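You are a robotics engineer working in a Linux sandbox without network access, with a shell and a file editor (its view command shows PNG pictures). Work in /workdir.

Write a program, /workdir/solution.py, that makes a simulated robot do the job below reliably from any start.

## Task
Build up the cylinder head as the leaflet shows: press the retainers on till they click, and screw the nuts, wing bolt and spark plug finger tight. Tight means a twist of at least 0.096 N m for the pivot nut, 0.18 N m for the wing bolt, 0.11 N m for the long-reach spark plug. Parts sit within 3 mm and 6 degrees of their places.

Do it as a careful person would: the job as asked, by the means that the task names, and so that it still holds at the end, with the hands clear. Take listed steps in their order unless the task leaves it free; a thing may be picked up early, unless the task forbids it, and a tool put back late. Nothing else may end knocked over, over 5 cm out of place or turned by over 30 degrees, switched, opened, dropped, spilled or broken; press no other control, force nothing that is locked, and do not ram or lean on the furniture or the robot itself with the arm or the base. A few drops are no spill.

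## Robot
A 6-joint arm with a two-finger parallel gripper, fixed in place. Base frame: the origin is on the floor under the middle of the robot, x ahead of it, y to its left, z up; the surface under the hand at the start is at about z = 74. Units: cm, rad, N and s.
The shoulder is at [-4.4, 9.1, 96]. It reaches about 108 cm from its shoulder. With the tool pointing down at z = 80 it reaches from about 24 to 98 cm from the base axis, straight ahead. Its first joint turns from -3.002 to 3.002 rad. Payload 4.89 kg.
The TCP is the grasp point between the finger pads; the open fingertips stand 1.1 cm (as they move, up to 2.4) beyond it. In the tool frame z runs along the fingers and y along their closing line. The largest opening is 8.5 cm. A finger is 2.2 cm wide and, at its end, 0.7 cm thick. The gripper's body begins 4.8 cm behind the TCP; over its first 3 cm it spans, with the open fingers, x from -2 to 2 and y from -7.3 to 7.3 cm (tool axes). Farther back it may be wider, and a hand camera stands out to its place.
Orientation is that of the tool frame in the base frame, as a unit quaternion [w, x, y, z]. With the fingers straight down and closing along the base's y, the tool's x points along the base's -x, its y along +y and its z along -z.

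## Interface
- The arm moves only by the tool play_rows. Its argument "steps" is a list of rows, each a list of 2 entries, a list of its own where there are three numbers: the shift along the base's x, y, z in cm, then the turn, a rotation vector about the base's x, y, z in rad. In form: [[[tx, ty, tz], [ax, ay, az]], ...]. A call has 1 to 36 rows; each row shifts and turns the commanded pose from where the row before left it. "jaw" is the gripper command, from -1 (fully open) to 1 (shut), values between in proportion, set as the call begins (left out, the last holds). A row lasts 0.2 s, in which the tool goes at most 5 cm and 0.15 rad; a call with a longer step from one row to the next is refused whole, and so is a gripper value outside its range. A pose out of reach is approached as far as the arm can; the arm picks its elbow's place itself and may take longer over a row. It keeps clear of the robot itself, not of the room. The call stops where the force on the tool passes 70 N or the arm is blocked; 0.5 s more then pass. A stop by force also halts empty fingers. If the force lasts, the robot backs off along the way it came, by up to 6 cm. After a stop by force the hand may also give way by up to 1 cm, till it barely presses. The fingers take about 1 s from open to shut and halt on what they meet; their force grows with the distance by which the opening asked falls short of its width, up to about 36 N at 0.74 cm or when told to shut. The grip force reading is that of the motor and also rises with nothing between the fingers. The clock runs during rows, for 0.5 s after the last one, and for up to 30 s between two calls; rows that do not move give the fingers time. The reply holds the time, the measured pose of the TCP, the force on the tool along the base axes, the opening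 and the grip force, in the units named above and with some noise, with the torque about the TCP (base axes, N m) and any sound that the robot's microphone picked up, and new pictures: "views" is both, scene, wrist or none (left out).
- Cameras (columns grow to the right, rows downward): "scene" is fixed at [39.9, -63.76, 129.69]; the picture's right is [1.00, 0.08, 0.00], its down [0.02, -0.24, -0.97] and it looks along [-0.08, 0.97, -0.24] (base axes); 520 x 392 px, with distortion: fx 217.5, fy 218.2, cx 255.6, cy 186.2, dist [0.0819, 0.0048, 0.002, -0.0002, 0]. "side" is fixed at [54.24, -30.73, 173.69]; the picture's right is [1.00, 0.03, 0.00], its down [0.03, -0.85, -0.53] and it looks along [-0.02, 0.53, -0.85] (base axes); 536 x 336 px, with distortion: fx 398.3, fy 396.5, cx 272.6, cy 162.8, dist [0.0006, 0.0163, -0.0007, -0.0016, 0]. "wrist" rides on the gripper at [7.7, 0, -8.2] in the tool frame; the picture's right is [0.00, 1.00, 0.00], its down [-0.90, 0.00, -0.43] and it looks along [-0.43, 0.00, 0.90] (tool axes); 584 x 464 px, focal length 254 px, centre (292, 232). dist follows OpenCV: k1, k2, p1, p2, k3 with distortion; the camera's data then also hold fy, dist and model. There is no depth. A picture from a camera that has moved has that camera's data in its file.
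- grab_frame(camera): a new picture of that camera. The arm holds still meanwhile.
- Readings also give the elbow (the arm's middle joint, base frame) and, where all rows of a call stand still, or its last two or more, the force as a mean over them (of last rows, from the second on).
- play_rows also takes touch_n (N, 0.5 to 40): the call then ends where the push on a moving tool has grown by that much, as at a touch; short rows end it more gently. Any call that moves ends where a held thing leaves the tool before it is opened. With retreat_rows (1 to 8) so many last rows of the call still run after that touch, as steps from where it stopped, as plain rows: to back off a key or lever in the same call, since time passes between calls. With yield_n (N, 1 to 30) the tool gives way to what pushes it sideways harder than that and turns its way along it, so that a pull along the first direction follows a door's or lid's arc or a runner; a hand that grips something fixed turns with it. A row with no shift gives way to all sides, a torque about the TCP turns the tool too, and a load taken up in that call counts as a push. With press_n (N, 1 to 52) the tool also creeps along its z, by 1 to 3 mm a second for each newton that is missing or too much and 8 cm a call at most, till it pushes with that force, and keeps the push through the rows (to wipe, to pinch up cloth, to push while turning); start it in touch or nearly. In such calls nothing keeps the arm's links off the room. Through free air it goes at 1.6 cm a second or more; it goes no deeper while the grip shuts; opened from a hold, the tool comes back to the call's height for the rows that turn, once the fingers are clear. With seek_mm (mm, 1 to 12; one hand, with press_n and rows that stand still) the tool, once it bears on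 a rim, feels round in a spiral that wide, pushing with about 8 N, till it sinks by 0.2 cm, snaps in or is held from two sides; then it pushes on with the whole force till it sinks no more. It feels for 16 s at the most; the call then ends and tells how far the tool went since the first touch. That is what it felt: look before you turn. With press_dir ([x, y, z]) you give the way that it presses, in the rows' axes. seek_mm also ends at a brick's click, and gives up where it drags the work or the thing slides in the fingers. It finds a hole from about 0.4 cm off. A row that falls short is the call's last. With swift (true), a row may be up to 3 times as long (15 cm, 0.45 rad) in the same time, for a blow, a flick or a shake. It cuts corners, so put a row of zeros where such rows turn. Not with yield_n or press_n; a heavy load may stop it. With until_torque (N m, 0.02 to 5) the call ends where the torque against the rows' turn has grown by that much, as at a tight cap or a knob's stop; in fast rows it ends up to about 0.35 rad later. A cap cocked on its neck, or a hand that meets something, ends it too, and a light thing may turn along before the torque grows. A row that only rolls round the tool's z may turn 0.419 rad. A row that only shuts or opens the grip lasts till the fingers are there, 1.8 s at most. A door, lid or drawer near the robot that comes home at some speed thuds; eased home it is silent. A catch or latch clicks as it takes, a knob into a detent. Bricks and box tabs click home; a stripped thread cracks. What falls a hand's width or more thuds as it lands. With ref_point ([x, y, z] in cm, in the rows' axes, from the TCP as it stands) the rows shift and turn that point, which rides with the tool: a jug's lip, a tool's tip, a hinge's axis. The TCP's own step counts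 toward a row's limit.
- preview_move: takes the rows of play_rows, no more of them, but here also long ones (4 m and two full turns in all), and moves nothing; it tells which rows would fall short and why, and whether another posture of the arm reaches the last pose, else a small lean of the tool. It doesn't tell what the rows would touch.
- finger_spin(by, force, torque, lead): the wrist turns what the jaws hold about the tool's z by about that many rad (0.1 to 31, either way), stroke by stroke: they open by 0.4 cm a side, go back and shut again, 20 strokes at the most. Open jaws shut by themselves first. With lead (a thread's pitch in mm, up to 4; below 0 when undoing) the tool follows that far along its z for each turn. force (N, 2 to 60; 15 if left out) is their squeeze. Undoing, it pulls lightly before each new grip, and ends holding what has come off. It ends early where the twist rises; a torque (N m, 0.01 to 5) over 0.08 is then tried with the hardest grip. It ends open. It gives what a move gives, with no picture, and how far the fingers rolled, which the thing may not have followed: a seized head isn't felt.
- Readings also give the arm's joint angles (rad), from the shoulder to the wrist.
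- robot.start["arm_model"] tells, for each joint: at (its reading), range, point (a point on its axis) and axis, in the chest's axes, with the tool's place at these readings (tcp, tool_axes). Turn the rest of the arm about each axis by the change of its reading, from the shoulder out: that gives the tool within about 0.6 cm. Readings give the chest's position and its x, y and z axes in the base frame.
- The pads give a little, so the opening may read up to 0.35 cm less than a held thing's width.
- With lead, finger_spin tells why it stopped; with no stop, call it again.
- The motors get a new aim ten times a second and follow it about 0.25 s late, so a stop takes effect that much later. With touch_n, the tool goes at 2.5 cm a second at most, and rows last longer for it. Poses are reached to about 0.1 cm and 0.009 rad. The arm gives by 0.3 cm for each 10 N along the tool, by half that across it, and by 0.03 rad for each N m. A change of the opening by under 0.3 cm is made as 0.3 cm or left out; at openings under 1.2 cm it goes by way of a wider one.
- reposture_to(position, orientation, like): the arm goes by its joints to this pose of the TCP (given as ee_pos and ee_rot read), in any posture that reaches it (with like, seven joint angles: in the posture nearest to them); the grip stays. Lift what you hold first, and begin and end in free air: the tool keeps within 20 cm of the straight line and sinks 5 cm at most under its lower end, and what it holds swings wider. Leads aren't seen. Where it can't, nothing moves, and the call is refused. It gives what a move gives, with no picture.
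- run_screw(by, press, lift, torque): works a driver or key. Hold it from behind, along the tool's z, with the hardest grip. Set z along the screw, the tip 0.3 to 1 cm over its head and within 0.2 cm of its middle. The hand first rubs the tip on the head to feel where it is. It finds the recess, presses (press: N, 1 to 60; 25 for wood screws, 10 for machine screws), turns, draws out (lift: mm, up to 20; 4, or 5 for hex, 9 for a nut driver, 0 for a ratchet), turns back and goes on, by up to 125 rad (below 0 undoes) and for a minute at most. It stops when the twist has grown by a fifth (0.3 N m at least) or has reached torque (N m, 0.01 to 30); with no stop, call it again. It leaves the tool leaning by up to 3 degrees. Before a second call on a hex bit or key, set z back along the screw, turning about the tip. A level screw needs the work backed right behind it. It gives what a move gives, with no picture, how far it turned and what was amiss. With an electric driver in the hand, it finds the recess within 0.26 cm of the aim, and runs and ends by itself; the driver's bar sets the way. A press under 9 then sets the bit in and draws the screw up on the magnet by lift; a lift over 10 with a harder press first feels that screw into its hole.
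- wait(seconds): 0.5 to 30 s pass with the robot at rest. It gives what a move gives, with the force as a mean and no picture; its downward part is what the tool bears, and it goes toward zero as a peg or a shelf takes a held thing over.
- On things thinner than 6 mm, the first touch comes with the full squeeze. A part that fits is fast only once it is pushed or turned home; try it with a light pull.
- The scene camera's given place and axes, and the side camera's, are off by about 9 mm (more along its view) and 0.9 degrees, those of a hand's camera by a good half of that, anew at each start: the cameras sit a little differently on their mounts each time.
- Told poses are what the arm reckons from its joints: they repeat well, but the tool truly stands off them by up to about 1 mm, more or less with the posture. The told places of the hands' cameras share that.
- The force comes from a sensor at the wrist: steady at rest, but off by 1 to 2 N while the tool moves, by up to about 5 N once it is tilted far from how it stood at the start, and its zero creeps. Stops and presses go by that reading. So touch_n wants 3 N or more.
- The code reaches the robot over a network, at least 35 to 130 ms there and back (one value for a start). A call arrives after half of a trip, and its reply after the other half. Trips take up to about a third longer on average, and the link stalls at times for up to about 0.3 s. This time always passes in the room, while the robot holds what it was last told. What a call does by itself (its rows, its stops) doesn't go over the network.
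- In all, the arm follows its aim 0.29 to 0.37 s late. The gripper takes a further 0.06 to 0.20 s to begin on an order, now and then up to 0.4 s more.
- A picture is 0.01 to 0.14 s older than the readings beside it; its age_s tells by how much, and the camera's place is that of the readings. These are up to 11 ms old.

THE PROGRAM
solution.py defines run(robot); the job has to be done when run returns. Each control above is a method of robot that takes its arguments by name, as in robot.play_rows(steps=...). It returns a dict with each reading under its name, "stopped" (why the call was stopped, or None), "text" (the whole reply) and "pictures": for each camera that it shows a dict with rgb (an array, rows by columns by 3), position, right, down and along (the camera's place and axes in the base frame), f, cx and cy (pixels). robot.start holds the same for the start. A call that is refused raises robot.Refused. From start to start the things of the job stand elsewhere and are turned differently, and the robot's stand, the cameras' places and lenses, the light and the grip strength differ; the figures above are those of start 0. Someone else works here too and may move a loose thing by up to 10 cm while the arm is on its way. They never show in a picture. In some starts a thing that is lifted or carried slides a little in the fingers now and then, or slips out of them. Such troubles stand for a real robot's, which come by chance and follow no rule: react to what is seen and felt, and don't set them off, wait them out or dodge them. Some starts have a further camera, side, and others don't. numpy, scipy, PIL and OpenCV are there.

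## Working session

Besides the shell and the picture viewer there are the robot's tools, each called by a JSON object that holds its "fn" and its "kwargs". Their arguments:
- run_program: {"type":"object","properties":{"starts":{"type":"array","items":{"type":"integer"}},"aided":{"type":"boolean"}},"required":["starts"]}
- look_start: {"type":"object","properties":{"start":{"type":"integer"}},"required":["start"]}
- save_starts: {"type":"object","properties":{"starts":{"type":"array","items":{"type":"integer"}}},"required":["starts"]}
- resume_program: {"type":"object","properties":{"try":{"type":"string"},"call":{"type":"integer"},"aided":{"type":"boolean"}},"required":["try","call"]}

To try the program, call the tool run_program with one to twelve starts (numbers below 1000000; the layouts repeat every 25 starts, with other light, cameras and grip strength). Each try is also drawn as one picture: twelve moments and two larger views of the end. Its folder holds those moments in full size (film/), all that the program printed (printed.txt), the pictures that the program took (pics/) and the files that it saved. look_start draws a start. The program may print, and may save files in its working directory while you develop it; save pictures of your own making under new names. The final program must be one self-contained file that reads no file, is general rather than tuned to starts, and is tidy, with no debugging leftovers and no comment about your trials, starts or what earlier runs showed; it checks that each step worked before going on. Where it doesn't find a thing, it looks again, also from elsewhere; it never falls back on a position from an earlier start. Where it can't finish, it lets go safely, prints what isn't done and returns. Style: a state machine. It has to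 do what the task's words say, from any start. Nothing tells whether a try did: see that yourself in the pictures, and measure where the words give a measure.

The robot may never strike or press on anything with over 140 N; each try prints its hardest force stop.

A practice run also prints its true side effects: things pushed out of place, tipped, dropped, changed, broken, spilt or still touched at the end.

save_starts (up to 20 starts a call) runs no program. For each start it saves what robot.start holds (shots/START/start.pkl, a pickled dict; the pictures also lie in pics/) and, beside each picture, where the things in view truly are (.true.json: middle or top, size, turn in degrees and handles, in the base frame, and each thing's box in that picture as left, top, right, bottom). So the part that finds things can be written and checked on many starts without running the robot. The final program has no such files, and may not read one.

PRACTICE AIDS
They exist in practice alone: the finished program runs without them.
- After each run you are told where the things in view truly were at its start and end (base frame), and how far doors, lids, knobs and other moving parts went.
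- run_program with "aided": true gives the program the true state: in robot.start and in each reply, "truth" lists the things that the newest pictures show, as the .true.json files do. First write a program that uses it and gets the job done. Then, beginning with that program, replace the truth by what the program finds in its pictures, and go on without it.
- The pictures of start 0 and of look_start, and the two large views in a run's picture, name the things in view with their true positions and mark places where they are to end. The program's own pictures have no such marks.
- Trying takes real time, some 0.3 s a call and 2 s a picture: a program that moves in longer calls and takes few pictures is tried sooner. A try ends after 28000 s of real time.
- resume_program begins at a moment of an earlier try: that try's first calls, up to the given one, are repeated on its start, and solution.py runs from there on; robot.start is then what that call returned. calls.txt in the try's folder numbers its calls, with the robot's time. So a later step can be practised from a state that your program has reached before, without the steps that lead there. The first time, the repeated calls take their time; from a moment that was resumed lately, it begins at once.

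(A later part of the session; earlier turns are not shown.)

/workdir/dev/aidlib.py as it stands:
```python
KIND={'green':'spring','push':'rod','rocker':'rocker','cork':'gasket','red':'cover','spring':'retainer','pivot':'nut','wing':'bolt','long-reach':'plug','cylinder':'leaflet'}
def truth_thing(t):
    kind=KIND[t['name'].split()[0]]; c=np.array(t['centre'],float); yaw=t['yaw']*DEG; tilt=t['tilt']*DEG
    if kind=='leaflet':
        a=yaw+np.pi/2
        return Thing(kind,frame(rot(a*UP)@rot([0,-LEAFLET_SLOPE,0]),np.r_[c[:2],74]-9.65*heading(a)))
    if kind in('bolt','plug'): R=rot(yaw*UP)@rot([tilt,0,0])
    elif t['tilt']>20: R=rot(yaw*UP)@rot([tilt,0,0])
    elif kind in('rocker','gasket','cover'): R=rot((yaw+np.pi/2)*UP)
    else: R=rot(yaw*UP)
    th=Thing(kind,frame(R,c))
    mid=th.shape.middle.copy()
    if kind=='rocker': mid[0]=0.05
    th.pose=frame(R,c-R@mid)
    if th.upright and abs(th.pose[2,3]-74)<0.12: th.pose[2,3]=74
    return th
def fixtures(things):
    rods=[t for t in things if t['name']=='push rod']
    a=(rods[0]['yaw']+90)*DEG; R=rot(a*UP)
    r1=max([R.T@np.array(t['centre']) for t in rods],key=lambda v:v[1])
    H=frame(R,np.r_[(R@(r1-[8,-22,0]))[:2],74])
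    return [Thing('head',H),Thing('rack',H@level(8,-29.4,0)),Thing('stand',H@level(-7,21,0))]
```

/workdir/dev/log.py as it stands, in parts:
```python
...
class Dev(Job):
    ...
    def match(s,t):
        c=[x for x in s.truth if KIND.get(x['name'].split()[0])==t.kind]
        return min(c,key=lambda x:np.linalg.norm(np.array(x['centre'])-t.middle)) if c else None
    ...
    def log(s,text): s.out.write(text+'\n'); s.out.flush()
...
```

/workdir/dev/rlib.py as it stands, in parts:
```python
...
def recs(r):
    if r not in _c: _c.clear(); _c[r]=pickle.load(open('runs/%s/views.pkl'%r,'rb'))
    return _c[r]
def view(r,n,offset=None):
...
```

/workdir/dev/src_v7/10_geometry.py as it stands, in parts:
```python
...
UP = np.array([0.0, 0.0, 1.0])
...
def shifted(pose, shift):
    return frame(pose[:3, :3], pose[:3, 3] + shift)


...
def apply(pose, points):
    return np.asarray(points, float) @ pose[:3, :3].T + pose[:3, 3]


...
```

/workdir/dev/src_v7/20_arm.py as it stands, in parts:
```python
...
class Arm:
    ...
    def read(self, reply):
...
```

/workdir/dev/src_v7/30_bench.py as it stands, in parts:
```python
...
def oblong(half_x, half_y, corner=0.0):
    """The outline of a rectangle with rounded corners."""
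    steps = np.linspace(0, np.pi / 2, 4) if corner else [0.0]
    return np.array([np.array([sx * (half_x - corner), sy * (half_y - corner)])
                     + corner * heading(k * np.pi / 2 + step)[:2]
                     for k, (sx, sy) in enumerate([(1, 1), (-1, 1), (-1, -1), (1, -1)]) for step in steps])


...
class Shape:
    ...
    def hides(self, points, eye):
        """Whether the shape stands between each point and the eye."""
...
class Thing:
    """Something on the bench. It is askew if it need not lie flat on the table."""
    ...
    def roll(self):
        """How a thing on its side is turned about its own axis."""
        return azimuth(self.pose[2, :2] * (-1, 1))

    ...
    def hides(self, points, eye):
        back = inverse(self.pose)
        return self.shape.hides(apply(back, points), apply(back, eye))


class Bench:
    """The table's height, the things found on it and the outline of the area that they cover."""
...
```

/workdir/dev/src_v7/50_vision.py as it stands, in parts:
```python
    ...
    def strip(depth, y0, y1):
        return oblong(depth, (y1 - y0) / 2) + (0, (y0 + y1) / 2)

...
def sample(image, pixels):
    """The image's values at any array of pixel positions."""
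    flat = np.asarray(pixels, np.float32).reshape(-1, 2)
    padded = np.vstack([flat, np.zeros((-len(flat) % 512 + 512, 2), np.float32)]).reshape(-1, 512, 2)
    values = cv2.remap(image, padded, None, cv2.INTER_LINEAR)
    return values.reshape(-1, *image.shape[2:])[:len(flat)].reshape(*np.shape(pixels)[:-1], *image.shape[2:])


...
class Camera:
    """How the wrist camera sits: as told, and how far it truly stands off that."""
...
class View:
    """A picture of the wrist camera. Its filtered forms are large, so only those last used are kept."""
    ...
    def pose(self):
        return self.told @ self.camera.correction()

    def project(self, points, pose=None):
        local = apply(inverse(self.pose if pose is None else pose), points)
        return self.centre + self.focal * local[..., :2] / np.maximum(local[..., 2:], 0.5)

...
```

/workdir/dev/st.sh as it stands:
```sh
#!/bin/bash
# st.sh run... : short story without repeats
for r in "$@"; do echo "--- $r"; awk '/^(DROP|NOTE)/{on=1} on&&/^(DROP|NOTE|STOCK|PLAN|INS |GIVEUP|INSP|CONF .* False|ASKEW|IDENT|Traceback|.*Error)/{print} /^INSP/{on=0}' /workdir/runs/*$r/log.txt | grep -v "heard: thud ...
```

```bash
cd /workdir; cat dev/build.sh; cat dev/log.py | head -120; for d in runs/*/; do [ -f $d/views.pkl ] && grep -H "INSP gasket" $d/log.txt | cut -c1-170; done | tail -70
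```

```text
#!/bin/bash
# build.sh final | build.sh [kind,kind,...] [drop kinds] [chance] [late]
cd /workdir
if [ "$1" = final ]; then cat src/[1-9]*.py > solution.py; else (cat src/[1-9]*.py dev/aidlib.py; echo "ONLY='$1'.split(',') if '$1' else None"; cat dev/log.py; if [ -n "$2" ]; then echo "DROP='$2'; CHANCE=${3:-1}; LATE=${4:-0}; REPEAT=${5:-1}"; cat dev/drop.py; fi) > solution.py; fi
python -c "import ast;ast.parse(open('solution.py').read())" && python -m pyflakes solution.py 2>/dev/null | head; wc -l solution.py


import pickle,time,traceback,os,resource
np.set_printoptions(precision=2,suppress=True,linewidth=200)
def f2(v): return '('+','.join('%.2f'%x for x in np.ravel(v))+')'
class Dev(Job):
    def __init__(s,robot):
        super().__init__(robot)
        s.out=open('log.txt','w'); s.n=0; s.truth=[]; s.saved=[]; s.notes=[]
        arm,eyes=s.arm,s.eyes
        if ONLY: s.steps=[x for x in s.steps if x.kind in ONLY]
        call=arm.call
        def logged(rows,**o):
            s.n+=1
            try: return call(rows,**o)
            finally:
                r=arm.reply
                if 'views' in o:
                    new=r.get('truth',[]); s.truth=new+[x for x in s.truth if s.state in('search','examine') and all(np.linalg.norm(np.subtract(x['centre'],y['centre']))>.3 for y in new)]
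                s.out.write('    #%d t%.0f n%d %s p%s w%.2f f%s tq%.2f r%.2f %s %s\n'%(s.n,r['t'],len(rows),o or '',f2(arm.pose[:3,3]),arm.width,f2(arm.force),r['torque'][2],arm.roll,(r['stopped'] or '')[:45],[l for l in r['text'].splitlines() if l.startswith('heard')] or ''))
                if 'heard' in r['text'] and 'snap' not in r['text']: s.note([l for l in r['text'].splitlines() if l.startswith('heard')][0])
        arm.call=logged
        snap=eyes.snap
        def snapped():
            v=snap(); v.n=s.n
            s.saved.append(dict(n=s.n,state=s.state,pic={k:(cv2.imencode('.jpg',x,[cv2.IMWRITE_JPEG_QUALITY,97,cv2.IMWRITE_JPEG_SAMPLING_FACTOR,cv2.IMWRITE_JPEG_SAMPLING_FACTOR_444])[1] if k=='rgb' else x) for k,x in arm.reply['pictures']['wrist'].items()},pose=arm.pose.copy(),width=arm.width,truth=s.truth,offset=eyes.camera.offset.copy(),table=s.bench.table,
                things=[(t.kind,t.pose.copy(),t.fitted,t is s.part) for t in s.bench.things],held=None if s.held is None else s.held.copy()))
            return v
        eyes.snap=snapped
        ih=eyes.in_hand
        def in_hand(part,held,*a):
            new=ih(part,held,*a); d=new[:3,3]-held[:3,3]
            s.log('HAND %s change%s rot%s prior-err %s err %s'%(part.kind,f2(d),f2(rotvec(new[:3,:3]@held[:3,:3].T)/DEG),s.err(Thing(part.kind,arm.pose@held),arm.pose),s.err(Thing(part.kind,arm.pose@new),arm.pose)))
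            return new
        eyes.in_hand=in_hand
        cf=eyes.confirm
        def confirm(t,views):
            m=t.middle; ok=cf(t,views)
            s.log('CONF %s %s like %.2f moved%s err %s'%(t.kind,ok,likeness(outlines(t,views[-1:],s.bench.things),t.pose[None])[0],f2(t.middle-m),s.err(t)))
            return ok
        eyes.confirm=confirm
        fa=eyes.find_askew
        def find_askew(kind,ch,c):
            s.log('MASKS '+' '.join('%.0f'%(100*x.mask.mean()) for x in ch)); pickle.dump(s.saved,open('views.pkl','wb'))
            n=len(s.bench.things); fa(kind,ch,c); t=s.bench.things[-1]
            s.log('ASKEW '+('%.2f err %s'%(eyes.merit(t,eyes.best_views(t,[x.view for x in ch])),s.err(t)) if len(s.bench.things)>n else 'none'))
        eyes.find_askew=find_askew
        idf=eyes.identify
        def identify(t,views):
            l=idf(t,views); s.log('IDENT #%d %.2f %s err %s'%(s.n,l,'askew' if t.askew else '',s.err(t))); return l
        eyes.identify=identify
        ins=eyes.inspect
        def inspect(t,views,starts):
            p=starts[0]; l=ins(t,views,starts); H=s.bench.head.pose
            s.log('INSP %s like %.2f off%s rot%s err %s truth %s'%(t.kind,l,f2((t.pose[:3,3]-p[:3,3])@H[:3,:3]),f2(rotvec(t.pose[:3,:3]@p[:3,:3].T)/DEG),s.err(t),s.raw(t)))
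            return l
        eyes.inspect=inspect
    def match(s,t):
        c=[x for x in s.truth if KIND.get(x['name'].split()[0])==t.kind]
        return min(c,key=lambda x:np.linalg.norm(np.array(x['centre'])-t.middle)) if c else None
    def raw(s,t):
        x=s.match(t)
        return x and '%s y%.0f t%.0f'%(x['centre'],x['yaw'],x['tilt'])
    def err(s,t,tool=None):
        x=s.match(t)
        if not x: return '-'
        m=t.shape.middle.copy()
        if t.kind=='rocker': m[0]=0.05
        d=apply(t.pose,m)-x['centre']
        if tool is not None: d=d@tool[:3,:3]
        return '%s tilt %.0f/%.0f'%(f2(d),np.degrees(np.arccos(np.clip(t.pose[2,2],-1,1))),x['tilt'])
    def log(s,text): s.out.write(text+'\n'); s.out.flush()
    def note(s,text): s.log('NOTE '+text); s.notes.append('#%d %s'%(s.n,text.replace('the ','')[:60]))
    def plan(s):
        t0=time.process_time(); super().plan(); g=s.grasp
        s.log('PLAN %s -> %s hold %d tilt %.0f open %.1f cost %.1f cpu %.1f'%(s.part.kind,s.place.name,HOLDS[s.part.kind].index(g.hold),np.degrees(np.arccos(-g.pose[2,2])),g.opening,g.cost,time.process_time()-t0))
    def insert(s,pose):
        n=s.n
        try: super().insert(pose)
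        finally:
            if s.held is not None:
                d=(s.arm.pose@s.held)[:3,3]-pose[:3,3]
                s.log('INS %s %s calls %d d%s'%(s.part.kind,s.place.name,s.n-n,f2(d)))
                if s.n-n>9: s.notes.append('%s/%s %d calls'%(s.part.kind,s.place.name,s.n-n))
    def take_stock(s,kinds,views,*a):
        before=list(s.bench.things); super().take_stock(kinds,views,*a)
        if kinds: s.log('STOCK '+'; '.join('%s %.2f %s'%(t.kind,s.eyes.merit(t,s.eyes.best_views(t,views)) if t.kind!='stand' else 0,f2(t.middle)) for t in s.bench.things if t not in before)+' MISSING %s'%s.missing())
    def survey(s):
        h,l=s.bench.things; L=inverse(h.pose)@l.pose; s.log('ORI n%d head %s y%.0f leaf %s y%.0f'%(len(s.views),f2(h.pose[:3,3]),azimuth(h.pose[:3,0])/DEG,f2(L[:3,3]),azimuth(L[:3,0])/DEG))
        if ONLY==['orient']: return State.FINISH
        return super().survey()
    def feel_table(s):
        z=s.bench.table; super().feel_table(); s.log('TABLE %.2f -> %.2f head %s yaw %.2f cam %s'%(z,s.bench.table,f2(s.bench.head.pose[:3,3]),azimuth(s.bench.head.pose[:3,0])/DEG,f2(s.eyes.camera.offset*[1,1,1,57,57,57])))
    def run(s):
        for st in State:
            name=st.name.lower()
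            if hasattr(s,name):
                def wrapped(f=getattr(s,name),name=name):
                    s.state=name; s.truth=[] if name in('search','examine') else s.truth; s.log('== %s #%d %s cpu %.0f rss %d'%(name,s.n,s.steps[0].kind if s.steps else '',time.process_time(),resource.getrusage(0).ru_maxrss//1024))
                    if name=='search': s.note('search '+s.steps[0].kind)
                    try: return f()
                    except Setback as e: s.note('%s(%s): %s'%(name,s.steps[0].kind if s.steps else '',e)); raise
                setattr(s,name,wrapped)
        try: super().run()
        except Exception: traceback.print_exc(limit=-3); s.log(traceback.format_exc())
        finally:
            s.log('END '+'; '.join('%s %s y%.0f t%.0f'%(x['name'],x['centre'],x['yaw'],x['tilt']) for x in s.truth)); pickle.dump(s.saved,open('views.pkl','wb')); s.out.close()
            print('left',len(s.steps),'calls',s.n,'cpu %.0f'%time.process_time(),'rss',resource.getrusage(0).ru_maxrss//1024,'|',' | '.join(s.notes)[:420])
def run(robot): Dev(robot).run()
runs/040_start610//log.txt:INSP gasket like 0.78 off(-0.08,-0.03,-0.00) rot(0.26,-0.20,0.38) err (0.01,0.02,0.08) tilt 0/0 truth [60.9, -5.0, 84.1] y-89 t0
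runs/040_start613//log.txt:INSP gasket like 0.74 off(-0.09,-0.03,-0.05) rot(0.42,0.08,-0.17) err (-0.14,-0.07,0.07) tilt 0/0 truth [60.8, 39.5, 84.1] y135 t0
runs/040_start614//log.txt:INSP gasket like 0.73 off(-0.04,-0.06,0.02) rot(0.27,0.29,0.16) err (0.09,-0.01,0.10) tilt 0/180 truth [43.1, 50.1, 84.1] y-45 t180
runs/040_start619//log.txt:INSP gasket like 0.75 off(-0.03,0.02,0.00) rot(0.22,-0.00,0.55) err (-0.06,0.05,0.09) tilt 0/0 truth [60.8, 39.6, 84.1] y-44 t0
runs/040_start622//log.txt:INSP gasket like 0.74 off(-0.11,0.00,-0.01) rot(0.34,0.02,-0.13) err (-0.00,-0.05,0.08) tilt 0/0 truth [46.6, 46.6, 84.1] y-45 t0
runs/040_start624//log.txt:INSP gasket like 0.70 off(-0.10,-0.05,-0.04) rot(0.23,-0.06,0.21) err (-0.05,-0.09,0.02) tilt 0/0 truth [50.2, 50.2, 84.1] y-45 t0
runs/041_start701//log.txt:INSP gasket like 0.81 off(0.04,-0.06,-0.03) rot(0.58,0.65,-0.15) err (0.07,-0.07,0.10) tilt 1/0 truth [71.0, -20.0, 84.1] y-90 t0
runs/041_start703//log.txt:INSP gasket like 0.79 off(-0.07,-0.00,-0.07) rot(0.36,-0.01,-0.24) err (0.04,0.00,0.04) tilt 0/0 truth [60.9, -10.0, 84.1] y90 t0
runs/041_start704//log.txt:INSP gasket like 0.71 off(-0.07,-0.01,-0.01) rot(0.28,0.28,-0.03) err (0.02,-0.04,0.12) tilt 0/0 truth [43.1, 50.2, 84.1] y-45 t0
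runs/041_start723//log.txt:INSP gasket like 0.76 off(0.02,0.06,0.00) rot(0.04,0.45,0.45) err (0.12,0.03,0.14) tilt 0/0 truth [61.0, -14.9, 84.1] y-90 t0
runs/042_start805//log.txt:INSP gasket like 0.76 off(-0.04,-0.06,-0.03) rot(0.02,0.24,-0.33) err (-0.02,0.05,-0.02) tilt 0/0 truth [46.7, 46.6, 84.1] y-45 t0
runs/042_start806//log.txt:INSP gasket like 0.77 off(-0.10,0.06,-0.06) rot(0.31,0.02,-0.04) err (-0.09,-0.11,-0.06) tilt 0/0 truth [53.7, 46.7, 84.1] y-45 t0
runs/042_start807//log.txt:INSP gasket like 0.76 off(-0.08,0.09,0.01) rot(0.08,0.21,0.04) err (-0.11,-0.09,0.05) tilt 0/0 truth [53.7, 53.8, 84.1] y-45 t0
runs/042_start809//log.txt:INSP gasket like 0.79 off(-0.13,0.01,-0.02) rot(0.15,-0.33,-0.05) err (-0.07,-0.08,0.06) tilt 0/0 truth [60.9, 0.0, 84.1] y-90 t0
runs/042_start811//log.txt:INSP gasket like 0.77 off(-0.04,0.04,0.04) rot(-0.01,-0.32,-0.13) err (0.01,-0.01,0.11) tilt 0/0 truth [61.0, -9.9, 84.1] y90 t0
runs/044_start905//log.txt:INSP gasket like 0.74 off(-0.06,-0.05,0.00) rot(0.42,0.16,0.08) err (-0.01,-0.01,0.02) tilt 0/0 truth [46.7, 46.6, 84.1] y-45 t0
runs/044_start907//log.txt:INSP gasket like 0.69 off(-0.03,0.05,0.02) rot(0.35,0.03,-0.12) err (-0.07,0.01,0.04) tilt 0/0 truth [53.7, 53.8, 84.1] y-45 t0
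runs/044_start909//log.txt:INSP gasket like 0.78 off(-0.01,-0.05,0.00) rot(0.29,0.06,-0.21) err (-0.01,-0.03,0.04) tilt 0/0 truth [61.0, 0.0, 84.1] y-90 t0
runs/044_start912//log.txt:INSP gasket like 0.79 off(0.01,-0.10,0.00) rot(0.05,0.42,0.19) err (0.06,0.00,0.03) tilt 0/0 truth [53.8, 46.6, 84.1] y-45 t0
runs/045_start909//log.txt:INSP gasket like 0.79 off(-0.05,-0.06,0.00) rot(0.49,-0.03,-0.13) err (-0.04,0.07,0.06) tilt 0/0 truth [61.0, -0.1, 84.1] y-90 t0
runs/045_start912//log.txt:INSP gasket like 0.78 off(-0.04,-0.07,-0.01) rot(0.17,0.17,-0.12) err (0.01,0.00,0.01) tilt 0/0 truth [53.8, 46.6, 84.1] y-45 t0
runs/046_start1000//log.txt:INSP gasket like 0.79 off(-0.06,-0.05,0.01) rot(0.51,0.27,0.15) err (0.03,-0.03,0.05) tilt 1/0 truth [53.7, 39.6, 84.1] y-45 t0
runs/046_start1001//log.txt:INSP gasket like 0.79 off(-0.01,-0.04,0.01) rot(0.35,-0.07,-0.09) err (0.05,-0.02,0.04) tilt 0/0 truth [71.0, -20.0, 84.1] y-90 t0
runs/046_start1003//log.txt:INSP gasket like 0.75 off(-0.03,-0.00,-0.02) rot(0.30,-0.23,-0.43) err (0.03,0.09,-0.01) tilt 0/0 truth [61.0, -10.0, 84.1] y90 t0
runs/046_start1004//log.txt:INSP gasket like 0.73 off(-0.05,0.03,0.01) rot(0.31,0.07,-0.14) err (0.01,0.08,0.07) tilt 0/0 truth [43.1, 50.2, 84.1] y-45 t0
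runs/046_start1006//log.txt:INSP gasket like 0.77 off(-0.08,-0.07,-0.00) rot(0.20,0.14,-0.07) err (0.07,-0.05,0.03) tilt 0/0 truth [53.7, 46.6, 84.1] y-45 t0
runs/046_start1008//log.txt:INSP gasket like 0.78 off(0.03,0.03,-0.02) rot(0.04,0.16,-0.79) err (0.08,0.11,0.00) tilt 0/0 truth [61.0, -10.0, 84.1] y89 t0
runs/046_start1010//log.txt:INSP gasket like 0.79 off(-0.12,0.04,-0.02) rot(0.18,-0.13,0.01) err (-0.03,0.06,0.04) tilt 0/0 truth [60.9, -5.0, 84.1] y-90 t0
runs/046_start1011//log.txt:INSP gasket like 0.76 off(-0.10,-0.07,0.02) rot(0.65,-0.29,-0.06) err (-0.02,0.04,0.03) tilt 1/0 truth [60.9, -10.1, 84.1] y-90 t0
runs/046_start1014//log.txt:INSP gasket like 0.71 off(-0.07,-0.09,-0.04) rot(0.20,0.23,0.13) err (0.04,-0.04,0.05) tilt 0/0 truth [43.1, 50.1, 84.1] y-45 t0
runs/046_start1015//log.txt:INSP gasket like 0.77 off(-0.04,0.02,-0.02) rot(-0.01,-0.21,0.03) err (-0.03,0.04,0.01) tilt 0/0 truth [61.0, -10.0, 84.1] y-90 t0
runs/048_start1016//log.txt:INSP gasket like 0.77 off(-0.09,-0.04,0.06) rot(0.28,0.01,0.00) err (0.06,-0.09,0.12) tilt 0/0 truth [50.2, 43.1, 84.1] y-45 t0
runs/048_start1017//log.txt:INSP gasket like 0.76 off(-0.10,-0.01,0.03) rot(0.37,-0.16,-0.15) err (0.06,0.02,0.12) tilt 0/0 truth [50.1, 50.2, 84.1] y-45 t0
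runs/048_start1018//log.txt:INSP gasket like 0.79 off(-0.05,-0.08,-0.01) rot(0.02,0.29,-0.22) err (0.02,-0.06,0.05) tilt 0/0 truth [53.8, 46.6, 84.1] y-45 t0
runs/048_start1019//log.txt:INSP gasket like 0.85 off(-0.29,0.12,0.31) rot(2.09,-2.09,0.12) err (-0.10,-0.06,-0.23) tilt 3/5 truth [60.5, 39.4, 84.6] y-45 t5
runs/048_start1020//log.txt:INSP gasket like 0.76 off(-0.11,-0.08,0.03) rot(0.41,-0.27,-0.14) err (0.05,-0.17,0.03) tilt 0/0 truth [60.9, 5.0, 84.1] y-90 t0
runs/048_start1021//log.txt:INSP gasket like 0.76 off(-0.08,0.01,-0.00) rot(0.27,-0.04,-0.36) err (-0.08,-0.04,0.03) tilt 0/0 truth [50.2, 43.1, 84.1] y-45 t0
runs/048_start1022//log.txt:INSP gasket like 0.71 off(-0.08,-0.02,0.03) rot(0.29,0.08,-0.15) err (0.06,0.15,0.08) tilt 0/0 truth [46.6, 46.6, 84.1] y-45 t0
runs/048_start1023//log.txt:INSP gasket like 0.75 off(-0.10,0.02,-0.03) rot(0.32,-0.25,-0.06) err (-0.04,0.10,0.00) tilt 0/0 truth [60.9, -14.9, 84.1] y-90 t0
runs/048_start1024//log.txt:INSP gasket like 0.73 off(-0.05,0.06,-0.02) rot(0.13,-0.03,0.51) err (0.07,0.06,0.02) tilt 0/0 truth [50.1, 50.2, 84.1] y-45 t0
runs/048_start1030//log.txt:INSP gasket like 0.71 off(-0.08,0.05,-0.01) rot(0.38,-0.25,-0.32) err (0.01,-0.02,0.10) tilt 0/0 truth [46.6, 46.7, 84.1] y-45 t0
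runs/048_start1034//log.txt:INSP gasket like 0.75 off(-0.06,-0.06,-0.01) rot(0.35,-0.18,0.18) err (-0.07,-0.06,0.04) tilt 0/0 truth [61.0, 0.0, 84.1] y-90 t0
runs/050_start1051//log.txt:INSP gasket like 0.73 off(-0.08,-0.01,-0.05) rot(0.49,-0.16,-0.02) err (-0.05,-0.00,-0.02) tilt 1/0 truth [71.0, -20.0, 84.1] y-90 t0
runs/050_start1057//log.txt:INSP gasket like 0.75 off(-0.10,0.09,-0.05) rot(0.21,-0.13,-0.08) err (-0.09,-0.00,-0.02) tilt 0/0 truth [53.6, 53.7, 84.1] y-45 t0
runs/050_start1059//log.txt:INSP gasket like 0.71 off(-0.13,-0.01,0.03) rot(0.13,-0.43,0.00) err (-0.02,-0.09,0.11) tilt 0/0 truth [60.9, 0.0, 84.1] y-90 t0
runs/050_start1068//log.txt:INSP gasket like 0.77 off(-0.05,0.03,-0.02) rot(0.33,-0.16,-0.09) err (-0.04,-0.08,-0.02) tilt 0/0 truth [53.7, 46.7, 84.1] y-45 t0
runs/050_start1069//log.txt:INSP gasket like 0.79 off(-0.09,-0.06,0.02) rot(0.48,0.39,-0.11) err (0.04,-0.00,0.11) tilt 1/0 truth [60.8, 39.5, 84.1] y-45 t0
runs/050_start1077//log.txt:INSP gasket like 0.79 off(-0.07,-0.05,0.02) rot(0.62,-0.19,-0.09) err (0.12,-0.05,0.10) tilt 1/0 truth [60.9, -5.0, 84.1] y-90 t0
runs/050_start1080//log.txt:INSP gasket like 0.75 off(0.05,-0.05,0.02) rot(-0.24,0.53,-0.46) err (0.08,0.09,0.06) tilt 1/0 truth [46.7, 46.6, 84.1] y-45 t0
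runs/051_start1100//log.txt:INSP gasket like 0.79 off(0.08,-0.06,-0.01) rot(-0.03,0.28,-0.00) err (0.05,0.02,0.02) tilt 0/0 truth [53.8, 39.6, 84.1] y135 t0
runs/051_start1107//log.txt:INSP gasket like 0.00 off(0.01,0.02,-0.34) rot(-0.57,0.01,0.01) err (-5.27,-0.38,0.27) tilt 1/47 truth [59.0, 54.1, 83.5] y158 t47
runs/051_start1113//log.txt:INSP gasket like 0.00 off(0.01,-0.01,-0.26) rot(-0.19,0.07,-0.02) err (4.11,-1.73,1.57) tilt 0/56 truth [56.7, 41.3, 82.3] y138 t56
runs/051_start1117//log.txt:INSP gasket like 0.80 off(0.06,0.07,0.02) rot(-0.07,0.09,-0.19) err (-0.02,-0.00,0.07) tilt 0/180 truth [50.2, 50.3, 84.1] y135 t180
runs/051_start1121//log.txt:INSP gasket like 0.00 off(-0.01,0.01,-0.33) rot(-0.57,0.13,-0.03) err (10.46,11.59,9.71) tilt 1/0 truth [39.7, 31.5, 74.1] y164 t0
runs/051_start1121//log.txt:INSP gasket like 0.79 off(-0.07,-0.04,0.00) rot(0.55,0.32,-0.30) err (-0.06,-0.09,0.05) tilt 1/0 truth [50.2, 43.1, 84.1] y-45 t0
runs/053_start1125//log.txt:INSP gasket like 0.00 off(0.00,0.02,-0.18) rot(-0.15,0.20,0.06) err (-1.57,-0.84,-0.93) tilt 0/7 truth [55.3, 40.5, 84.9] y-49 t7
runs/053_start1125//log.txt:INSP gasket like 0.00 off(0.00,0.02,-0.18) rot(-0.37,0.02,0.01) err (20.33,16.66,9.87) tilt 0/180 truth [33.4, 23.0, 74.1] y-51 t180
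runs/053_start1125//log.txt:INSP gasket like 0.80 off(0.09,0.09,0.02) rot(-0.67,0.52,0.16) err (0.05,0.07,0.07) tilt 1/0 truth [53.7, 39.7, 84.1] y135 t0
runs/053_start1129//log.txt:INSP gasket like 0.74 off(-0.01,0.00,-0.01) rot(0.03,0.21,0.17) err (0.01,0.04,0.06) tilt 0/0 truth [43.1, 50.2, 84.1] y135 t0
runs/053_start1131//log.txt:INSP gasket like 0.00 off(-0.00,0.02,-0.23) rot(0.09,-0.19,-0.02) err (-0.03,1.73,-1.92) tilt 0/24 truth [53.8, 44.9, 85.8] y135 t24
runs/053_start1131//log.txt:INSP gasket like 0.78 off(-0.07,-0.09,-0.04) rot(0.15,0.21,0.06) err (-0.00,-0.09,-0.03) tilt 0/180 truth [53.8, 46.6, 84.1] y-45 t180
runs/053_start1133//log.txt:INSP gasket like 0.00 off(0.01,0.02,-0.22) rot(-0.42,0.24,-0.27) err (1.31,0.02,-2.89) tilt 0/31 truth [59.7, -10.0, 86.8] y95 t31
runs/053_start1133//log.txt:INSP gasket like 0.78 off(-0.07,0.02,-0.01) rot(0.18,-0.23,0.05) err (-0.07,0.02,0.02) tilt 0/0 truth [61.0, -10.0, 84.1] y90 t0
runs/053_start1135//log.txt:INSP gasket like 0.00 off(-0.00,-0.01,-0.28) rot(-0.17,0.01,0.02) err (1.22,1.45,-1.92) tilt 0/155 truth [59.8, -6.4, 85.8] y90 t155
runs/053_start1135//log.txt:INSP gasket like 0.81 off(-0.13,0.03,0.02) rot(-0.17,-0.41,-0.17) err (-0.00,-0.01,0.07) tilt 0/180 truth [60.9, -4.9, 84.1] y90 t180
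runs/053_start1136//log.txt:INSP gasket like 0.77 off(-0.10,-0.05,0.04) rot(0.50,-0.28,0.04) err (-0.02,0.01,0.11) tilt 1/0 truth [60.9, -10.0, 84.1] y-90 t0
runs/053_start1137//log.txt:INSP gasket like 0.69 off(-0.16,-0.25,-0.02) rot(0.66,-0.82,-1.53) err (-0.51,-0.43,-0.78) tilt 1/7 truth [54.3, 46.8, 85.0] y-47 t7
runs/053_start1139//log.txt:INSP gasket like 0.00 off(-0.02,0.02,-0.20) rot(-0.06,-0.29,0.18) err (-1.04,0.40,-0.97) tilt 0/7 truth [44.2, 49.8, 85.0] y-38 t7
runs/053_start1139//log.txt:INSP gasket like 0.00 off(-0.01,0.02,-0.21) rot(-0.07,-0.22,-0.03) err (15.47,13.51,9.92) tilt 0/180 truth [27.7, 36.7, 74.1] y-87 t180
runs/053_start1139//log.txt:INSP gasket like 0.71 off(-0.01,-0.02,0.04) rot(0.13,0.21,-0.04) err (-0.00,-0.02,0.16) tilt 0/180 truth [43.2, 50.2, 84.1] y-45 t180
```

```bash
cd /workdir; cat > dev/cov_test.py <<'E'
exec(open('dev/rlib.py').read())
import re
sets=[]
if os.path.exists('/tmp/gsets.pkl'): sets=pickle.load(open('/tmp/gsets.pkl','rb'))
else:
  for f in sorted(glob.glob('runs/*/log.txt')):
    r=f.split('/')[1]
    if not os.path.exists('runs/%s/views.pkl'%r) or r<'040': continue
    n=0
    for l in open(f):
        m=re.match(r'    #(\d+)',l)
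        if m: n=int(m[1])
        if l.startswith('INSP gasket'):
            R=[d['n'] for d in recs(r) if d['n']<=n][-4:]
            V=[view(r,k) for k in R]
            sets.append((r,n,l.split('truth')[1].strip(),[dict(rgb=v.rgb,told=v.told,tool=v.tool,off=v.camera.offset,f=v.focal,c=v.centre,width=v.width) for v in V],[(t.kind,t.pose,t is V[0].part) for t in V[0].things],V[0].table))
  pickle.dump(sets,open('/tmp/gsets.pkl','wb'))
def load(s):
    r,n,tr,D,T,table=s; V=[]
    for d in D:
        cam=Camera(); cam.offset=d['off']; t=d['told']
        V.append(View(cam,dict(rgb=d['rgb'],right=t[:3,0],down=t[:3,1],along=t[:3,2],position=t[:3,3],f=d['f'],cx=d['c'][0]+.5,cy=d['c'][1]+.5),d['tool'],d['width']))
    b=Bench(table); b.things=[Thing(k,p) for k,p,_ in T]; part=[t for t,x in zip(b.things,T) if x[2]][0]
    return V,b,part
if __name__=='__main__':
  ring=oblong(5.035,5.445,0.68); ring=np.vstack([np.linspace(a,b,int(np.linalg.norm(b-a)/.4)+1,endpoint=False) for a,b in zip(ring,np.roll(ring,-1,0))]); ring=np.c_[ring,np.full(len(ring),.28)]
  for s in sets:
    V,b,part=load(s); goal=shifted(part.pose,(b.table+10.03-part.pose[2,3])*UP); P=apply(goal,ring); o=[]; H=[]
    for v in V:
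        keep=np.ones(len(P),bool)
        for t in [v.gripper]+b.things:
            if t is not part: keep[keep]=~t.hides(P[keep],v.pose[:3,3])
        c=np.log(sample(v.rgb,v.project(P[keep]))+4.); h=c[:,0]-c[:,2]-(v.usual[0]-v.usual[1]); H.append(h)
    h=np.hstack(H); m=np.median(h)
    print(s[0],s[1],s[2][-14:],'n',len(h),'med %.2f'%m,'pct',np.percentile(h,[2,5,10,20,80,98])-m,'bad %.2f %.2f'%((h<m-.3).mean(),(h<m-.4).mean()))
E
python dev/cov_test.py
```

```text
040_start602 495  84.1] y-90 t0 n 356 med 0.27 pct [-0.23 -0.2  -0.16 -0.07  0.05  0.11] bad 0.01 0.00
040_start610 489  84.1] y-89 t0 n 360 med 0.27 pct [-0.19 -0.16 -0.14 -0.07  0.03  0.08] bad 0.01 0.01
040_start613 483  84.1] y135 t0 n 359 med 0.27 pct [-0.22 -0.18 -0.13 -0.06  0.04  0.11] bad 0.01 0.01
040_start614 597 4.1] y-45 t180 n 385 med 0.26 pct [-0.21 -0.16 -0.13 -0.08  0.06  0.17] bad 0.01 0.01
040_start619 525  84.1] y-44 t0 n 355 med 0.28 pct [-0.2  -0.17 -0.12 -0.05  0.05  0.1 ] bad 0.01 0.00
040_start622 482  84.1] y-45 t0 n 358 med 0.25 pct [-0.17 -0.14 -0.11 -0.07  0.05  0.11] bad 0.01 0.01
040_start624 548  84.1] y-45 t0 n 360 med 0.25 pct [-0.2  -0.17 -0.14 -0.08  0.06  0.12] bad 0.00 0.00
041_start701 1139  84.1] y-90 t0 n 357 med 0.29 pct [-0.12 -0.08 -0.07 -0.05  0.04  0.09] bad 0.01 0.01
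041_start703 910 , 84.1] y90 t0 n 356 med 0.26 pct [-0.24 -0.21 -0.15 -0.07  0.05  0.11] bad 0.01 0.00
041_start704 805  84.1] y-45 t0 n 345 med 0.22 pct [-0.16 -0.13 -0.11 -0.06  0.08  0.13] bad 0.00 0.00
041_start723 1010  84.1] y-90 t0 n 360 med 0.28 pct [-0.25 -0.22 -0.14 -0.06  0.03  0.1 ] bad 0.00 0.00
042_start805 829  84.1] y-45 t0 n 353 med 0.28 pct [-0.15 -0.13 -0.1  -0.05  0.05  0.09] bad 0.01 0.00
042_start806 843  84.1] y-45 t0 n 362 med 0.25 pct [-0.15 -0.12 -0.09 -0.06  0.06  0.11] bad 0.01 0.00
042_start807 684  84.1] y-45 t0 n 359 med 0.25 pct [-0.22 -0.2  -0.15 -0.09  0.06  0.12] bad 0.01 0.01
042_start809 1229  84.1] y-90 t0 n 360 med 0.26 pct [-0.14 -0.12 -0.09 -0.06  0.04  0.09] bad 0.00 0.00
042_start811 605 , 84.1] y90 t0 n 363 med 0.27 pct [-0.14 -0.09 -0.07 -0.04  0.04  0.09] bad 0.00 0.00
044_start905 362  84.1] y-45 t0 n 366 med 0.25 pct [-0.18 -0.16 -0.11 -0.06  0.05  0.09] bad 0.00 0.00
044_start907 438  84.1] y-45 t0 n 354 med 0.26 pct [-0.19 -0.16 -0.14 -0.09  0.08  0.17] bad 0.00 0.00
044_start909 532  84.1] y-90 t0 n 363 med 0.28 pct [-0.18 -0.14 -0.11 -0.04  0.05  0.1 ] bad 0.01 0.00
044_start912 460  84.1] y-45 t0 n 360 med 0.28 pct [-0.11 -0.09 -0.07 -0.04  0.05  0.09] bad 0.01 0.01
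045_start909 416  84.1] y-90 t0 n 363 med 0.28 pct [-0.19 -0.15 -0.1  -0.04  0.04  0.1 ] bad 0.01 0.00
045_start912 408  84.1] y-45 t0 n 361 med 0.28 pct [-0.12 -0.08 -0.07 -0.05  0.04  0.09] bad 0.01 0.01
046_start1000 672  84.1] y-45 t0 n 363 med 0.29 pct [-0.13 -0.09 -0.06 -0.04  0.04  0.1 ] bad 0.01 0.01
046_start1001 532  84.1] y-90 t0 n 367 med 0.27 pct [-0.13 -0.11 -0.08 -0.05  0.04  0.09] bad 0.00 0.00
046_start1003 489 , 84.1] y90 t0 n 358 med 0.29 pct [-0.19 -0.14 -0.11 -0.06  0.05  0.1 ] bad 0.01 0.01
046_start1004 511  84.1] y-45 t0 n 348 med 0.25 pct [-0.17 -0.15 -0.12 -0.08  0.05  0.1 ] bad 0.01 0.00
046_start1006 571  84.1] y-45 t0 n 358 med 0.25 pct [-0.25 -0.2  -0.17 -0.11  0.06  0.12] bad 0.01 0.00
046_start1008 509 , 84.1] y89 t0 n 361 med 0.27 pct [-0.16 -0.13 -0.11 -0.06  0.04  0.1 ] bad 0.01 0.01
046_start1010 497  84.1] y-90 t0 n 360 med 0.26 pct [-0.21 -0.17 -0.13 -0.06  0.04  0.08] bad 0.01 0.00
046_start1011 479  84.1] y-90 t0 n 356 med 0.27 pct [-0.33 -0.29 -0.23 -0.09  0.05  0.1 ] bad 0.05 0.01
046_start1014 627  84.1] y-45 t0 n 357 med 0.23 pct [-0.14 -0.11 -0.09 -0.05  0.06  0.14] bad 0.00 0.00
046_start1015 570  84.1] y-90 t0 n 363 med 0.28 pct [-0.13 -0.11 -0.08 -0.05  0.05  0.11] bad 0.01 0.00
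048_start1016 497  84.1] y-45 t0 n 363 med 0.27 pct [-0.19 -0.17 -0.12 -0.07  0.05  0.1 ] bad 0.01 0.00
048_start1017 507  84.1] y-45 t0 n 354 med 0.28 pct [-0.16 -0.13 -0.09 -0.06  0.05  0.11] bad 0.00 0.00
048_start1018 774  84.1] y-45 t0 n 355 med 0.30 pct [-0.23 -0.18 -0.13 -0.06  0.05  0.11] bad 0.01 0.01
048_start1019 502  84.6] y-45 t5 n 347 med 0.23 pct [-0.48 -0.46 -0.43 -0.31  0.06  0.12] bad 0.20 0.16
048_start1020 485  84.1] y-90 t0 n 358 med 0.23 pct [-0.22 -0.19 -0.15 -0.1   0.07  0.16] bad 0.01 0.00
048_start1021 626  84.1] y-45 t0 n 356 med 0.26 pct [-0.23 -0.21 -0.15 -0.08  0.07  0.13] bad 0.00 0.00
048_start1022 481  84.1] y-45 t0 n 355 med 0.27 pct [-0.14 -0.1  -0.08 -0.05  0.05  0.09] bad 0.01 0.00
048_start1023 584  84.1] y-90 t0 n 362 med 0.28 pct [-0.24 -0.21 -0.15 -0.06  0.04  0.09] bad 0.00 0.00
048_start1024 485  84.1] y-45 t0 n 358 med 0.28 pct [-0.17 -0.14 -0.1  -0.06  0.05  0.12] bad 0.00 0.00
048_start1030 536  84.1] y-45 t0 n 360 med 0.23 pct [-0.14 -0.13 -0.1  -0.07  0.05  0.12] bad 0.00 0.00
048_start1034 557  84.1] y-90 t0 n 358 med 0.24 pct [-0.23 -0.2  -0.16 -0.11  0.05  0.11] bad 0.00 0.00
050_start1051 605  84.1] y-90 t0 n 366 med 0.28 pct [-0.2  -0.15 -0.11 -0.05  0.04  0.09] bad 0.00 0.00
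050_start1057 539  84.1] y-45 t0 n 360 med 0.24 pct [-0.2  -0.18 -0.14 -0.08  0.05  0.15] bad 0.00 0.00
050_start1059 530  84.1] y-90 t0 n 357 med 0.23 pct [-0.19 -0.15 -0.11 -0.06  0.04  0.11] bad 0.01 0.00
050_start1068 534  84.1] y-45 t0 n 367 med 0.26 pct [-0.16 -0.13 -0.11 -0.07  0.05  0.12] bad 0.00 0.00
050_start1069 516  84.1] y-45 t0 n 350 med 0.28 pct [-0.15 -0.13 -0.11 -0.06  0.05  0.11] bad 0.01 0.01
050_start1077 507  84.1] y-90 t0 n 357 med 0.25 pct [-0.14 -0.12 -0.1  -0.05  0.05  0.1 ] bad 0.01 0.01
050_start1080 574  84.1] y-45 t0 n 367 med 0.23 pct [-0.2  -0.17 -0.14 -0.09  0.06  0.12] bad 0.00 0.00
051_start1100 230  84.1] y135 t0 n 410 med 0.26 pct [-0.14 -0.12 -0.1  -0.06  0.05  0.14] bad 0.00 0.00
051_start1107 106 83.5] y158 t47 n 412 med -0.33 pct [-0.06 -0.06 -0.05 -0.03  0.06  0.62] bad 0.00 0.00
051_start1113 98 82.3] y138 t56 n 412 med -0.34 pct [-0.08 -0.07 -0.06 -0.04  0.06  0.57] bad 0.00 0.00
051_start1117 170 4.1] y135 t180 n 412 med 0.31 pct [-0.16 -0.13 -0.1  -0.07  0.03  0.09] bad 0.00 0.00
051_start1121 147  74.1] y164 t0 n 410 med -0.29 pct [-0.13 -0.12 -0.1  -0.07  0.06  0.14] bad 0.00 0.00
051_start1121 225  84.1] y-45 t0 n 410 med 0.30 pct [-0.19 -0.14 -0.1  -0.06  0.07  0.13] bad 0.00 0.00
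053_start1125 535  84.9] y-49 t7 n 358 med -0.31 pct [-0.15 -0.13 -0.1  -0.07  0.35  0.64] bad 0.00 0.00
053_start1125 719 4.1] y-51 t180 n 358 med -0.34 pct [-0.1  -0.08 -0.07 -0.05  0.08  0.17] bad 0.00 0.00
053_start1125 830  84.1] y135 t0 n 359 med 0.28 pct [-0.17 -0.12 -0.08 -0.04  0.05  0.11] bad 0.01 0.01
053_start1129 759  84.1] y135 t0 n 362 med 0.26 pct [-0.17 -0.13 -0.11 -0.07  0.05  0.1 ] bad 0.00 0.00
053_start1131 706 85.8] y135 t24 n 362 med -0.31 pct [-0.08 -0.07 -0.06 -0.05  0.27  0.67] bad 0.00 0.00
053_start1131 917 4.1] y-45 t180 n 363 med 0.33 pct [-0.13 -0.08 -0.06 -0.04  0.05  0.12] bad 0.01 0.01
053_start1133 647  86.8] y95 t31 n 361 med -0.29 pct [-0.11 -0.1  -0.09 -0.07  0.37  0.61] bad 0.00 0.00
053_start1133 781 , 84.1] y90 t0 n 361 med 0.30 pct [-0.1  -0.08 -0.06 -0.04  0.05  0.12] bad 0.00 0.00
053_start1135 690 85.8] y90 t155 n 357 med -0.33 pct [-0.05 -0.05 -0.04 -0.03  0.09  0.66] bad 0.00 0.00
053_start1135 773 84.1] y90 t180 n 356 med 0.29 pct [-0.14 -0.1  -0.08 -0.05  0.04  0.08] bad 0.01 0.00
053_start1136 802  84.1] y-90 t0 n 365 med 0.29 pct [-0.18 -0.15 -0.11 -0.05  0.04  0.08] bad 0.00 0.00
053_start1137 595  85.0] y-47 t7 n 347 med -0.02 pct [-0.38 -0.36 -0.35 -0.31  0.29  0.63] bad 0.23 0.00
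053_start1139 597  85.0] y-38 t7 n 361 med -0.28 pct [-0.14 -0.13 -0.12 -0.1   0.42  0.61] bad 0.00 0.00
053_start1139 678 4.1] y-87 t180 n 361 med -0.33 pct [-0.07 -0.06 -0.06 -0.05  0.05  0.22] bad 0.00 0.00
053_start1139 840 4.1] y-45 t180 n 357 med 0.25 pct [-0.21 -0.18 -0.15 -0.11  0.08  0.14] bad 0.01 0.00
```

```bash
cd /workdir; cat dev/ed.py; dev/st.sh 048_start1019; grep -A14 "INSP gasket" runs/048_start1019/log.txt | cut -c1-170 | head -40; grep END runs/048_start1019/log.txt | cut -c1-600
```

```text
import re
def sub(f,a,b,n=1):
    s=open(f).read(); assert s.count(a)>=1,(f,a); assert n==0 or s.count(a)==n,(f,a,s.count(a)); open(f,'w').write(s.replace(a,b))
def between(f,a,b,new):
    s=open(f).read(); i=s.index(a); j=s.index(b,i); open(f,'w').write(s[:i]+new+s[j:])
--- 048_start1019
check(): does not sit right|PLAN -> table hold 0 tilt 0 cost 3.5|PLAN -> table hold 0 tilt 0 cost 3.4|fetch(): fingers met something beside |IDENT #521 0.8 err (-0.0,-0.0,-0.2) tilt 0/5|fetch(): fingers met something beside |IDENT #536 0.8 tilt 0/5|INS table 4 d(-0.0,-0.0,-0.1)|IDENT #559 0.8 tilt 0/0|fetch(): cannot be taken where it is|fetch(): cannot be taken where it is|
INSP gasket like 0.85 off(-0.29,0.12,0.31) rot(2.09,-2.09,0.12) err (-0.10,-0.06,-0.23) tilt 3/5 truth [60.5, 39.4, 84.6] y-45 t5
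NOTE check(gasket): the cover gasket does not sit right
== recover #502 gasket cpu 75 rss 474
    #503 t1248 n1 {'jaw': -1.0} p(60.70,39.42,99.90) w8.53 f(-0.59,0.77,0.66) tq-0.01 r2.36  
    #504 t1250 n8  p(60.66,39.43,104.88) w8.53 f(-0.90,0.60,0.30) tq-0.01 r2.36  
== choose #504 gasket cpu 75 rss 474
== look #504 gasket cpu 75 rss 474
    #505 t1257 n30 {'jaw': -1.0} p(66.86,43.55,97.66) w8.53 f(-0.60,1.00,1.20) tq-0.01 r-0.14  
    #506 t1258 n1 {'views': 'wrist'} p(66.86,43.55,97.67) w8.53 f(-0.85,0.79,1.06) tq0.00 r-0.14  
CONF gasket True like 0.87 moved(0.02,-0.03,0.01) err (-0.07,-0.09,-0.21) tilt 3/5
== fetch #506 gasket cpu 76 rss 474
PLAN gasket -> table hold 0 tilt 0 open 1.2 cost 3.5 cpu 0.3
    #507 t1264 n18 {'jaw': 0.7058823529411764} p(56.91,35.72,91.31) w1.25 f(-1.00,0.70,1.20) tq-0.01 r1.18  
    #508 t1264 n1 {'views': 'wrist'} p(56.91,35.72,91.33) w1.25 f(-0.98,0.30,1.17) tq0.00 r1.18  
CONF gasket True like 0.71 moved(-0.03,0.01,-0.00) err (-0.10,-0.08,-0.21) tilt 3/5
END green valve spring [60.8, 43.3, 85.2] y9 t0; push rod [60.9, 36.1, 82.7] y-13 t0; rocker arm [62.7, 37.7, 88.3] y-45 t0; green valve spring [64.5, 39.5, 85.2] y29 t0; push rod [57.2, 39.7, 82.7] y-15 t0; rocker arm [58.9, 41.4, 88.3] y-46 t0; cork cover gasket [72.1, 16.8, 74.1] y-45 t0; red rocker cover [53.7, 60.3, 78.0] y-115 t0; spring retainer [60.8, 43.3, 86.7] y148 t0; pivot nut [59.0, 41.4, 89.6] y73 t0; spring retainer [64.5, 39.6, 86.7] y-43 t0; pivot nut [62.7, 37.8, 89.6] y-178 t0; wing bolt [58.5, 10.8, 74.7] y42 t85; long-reach spark plug [88.8, 14.0, 75.0] y-130 t90; cylinde
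```

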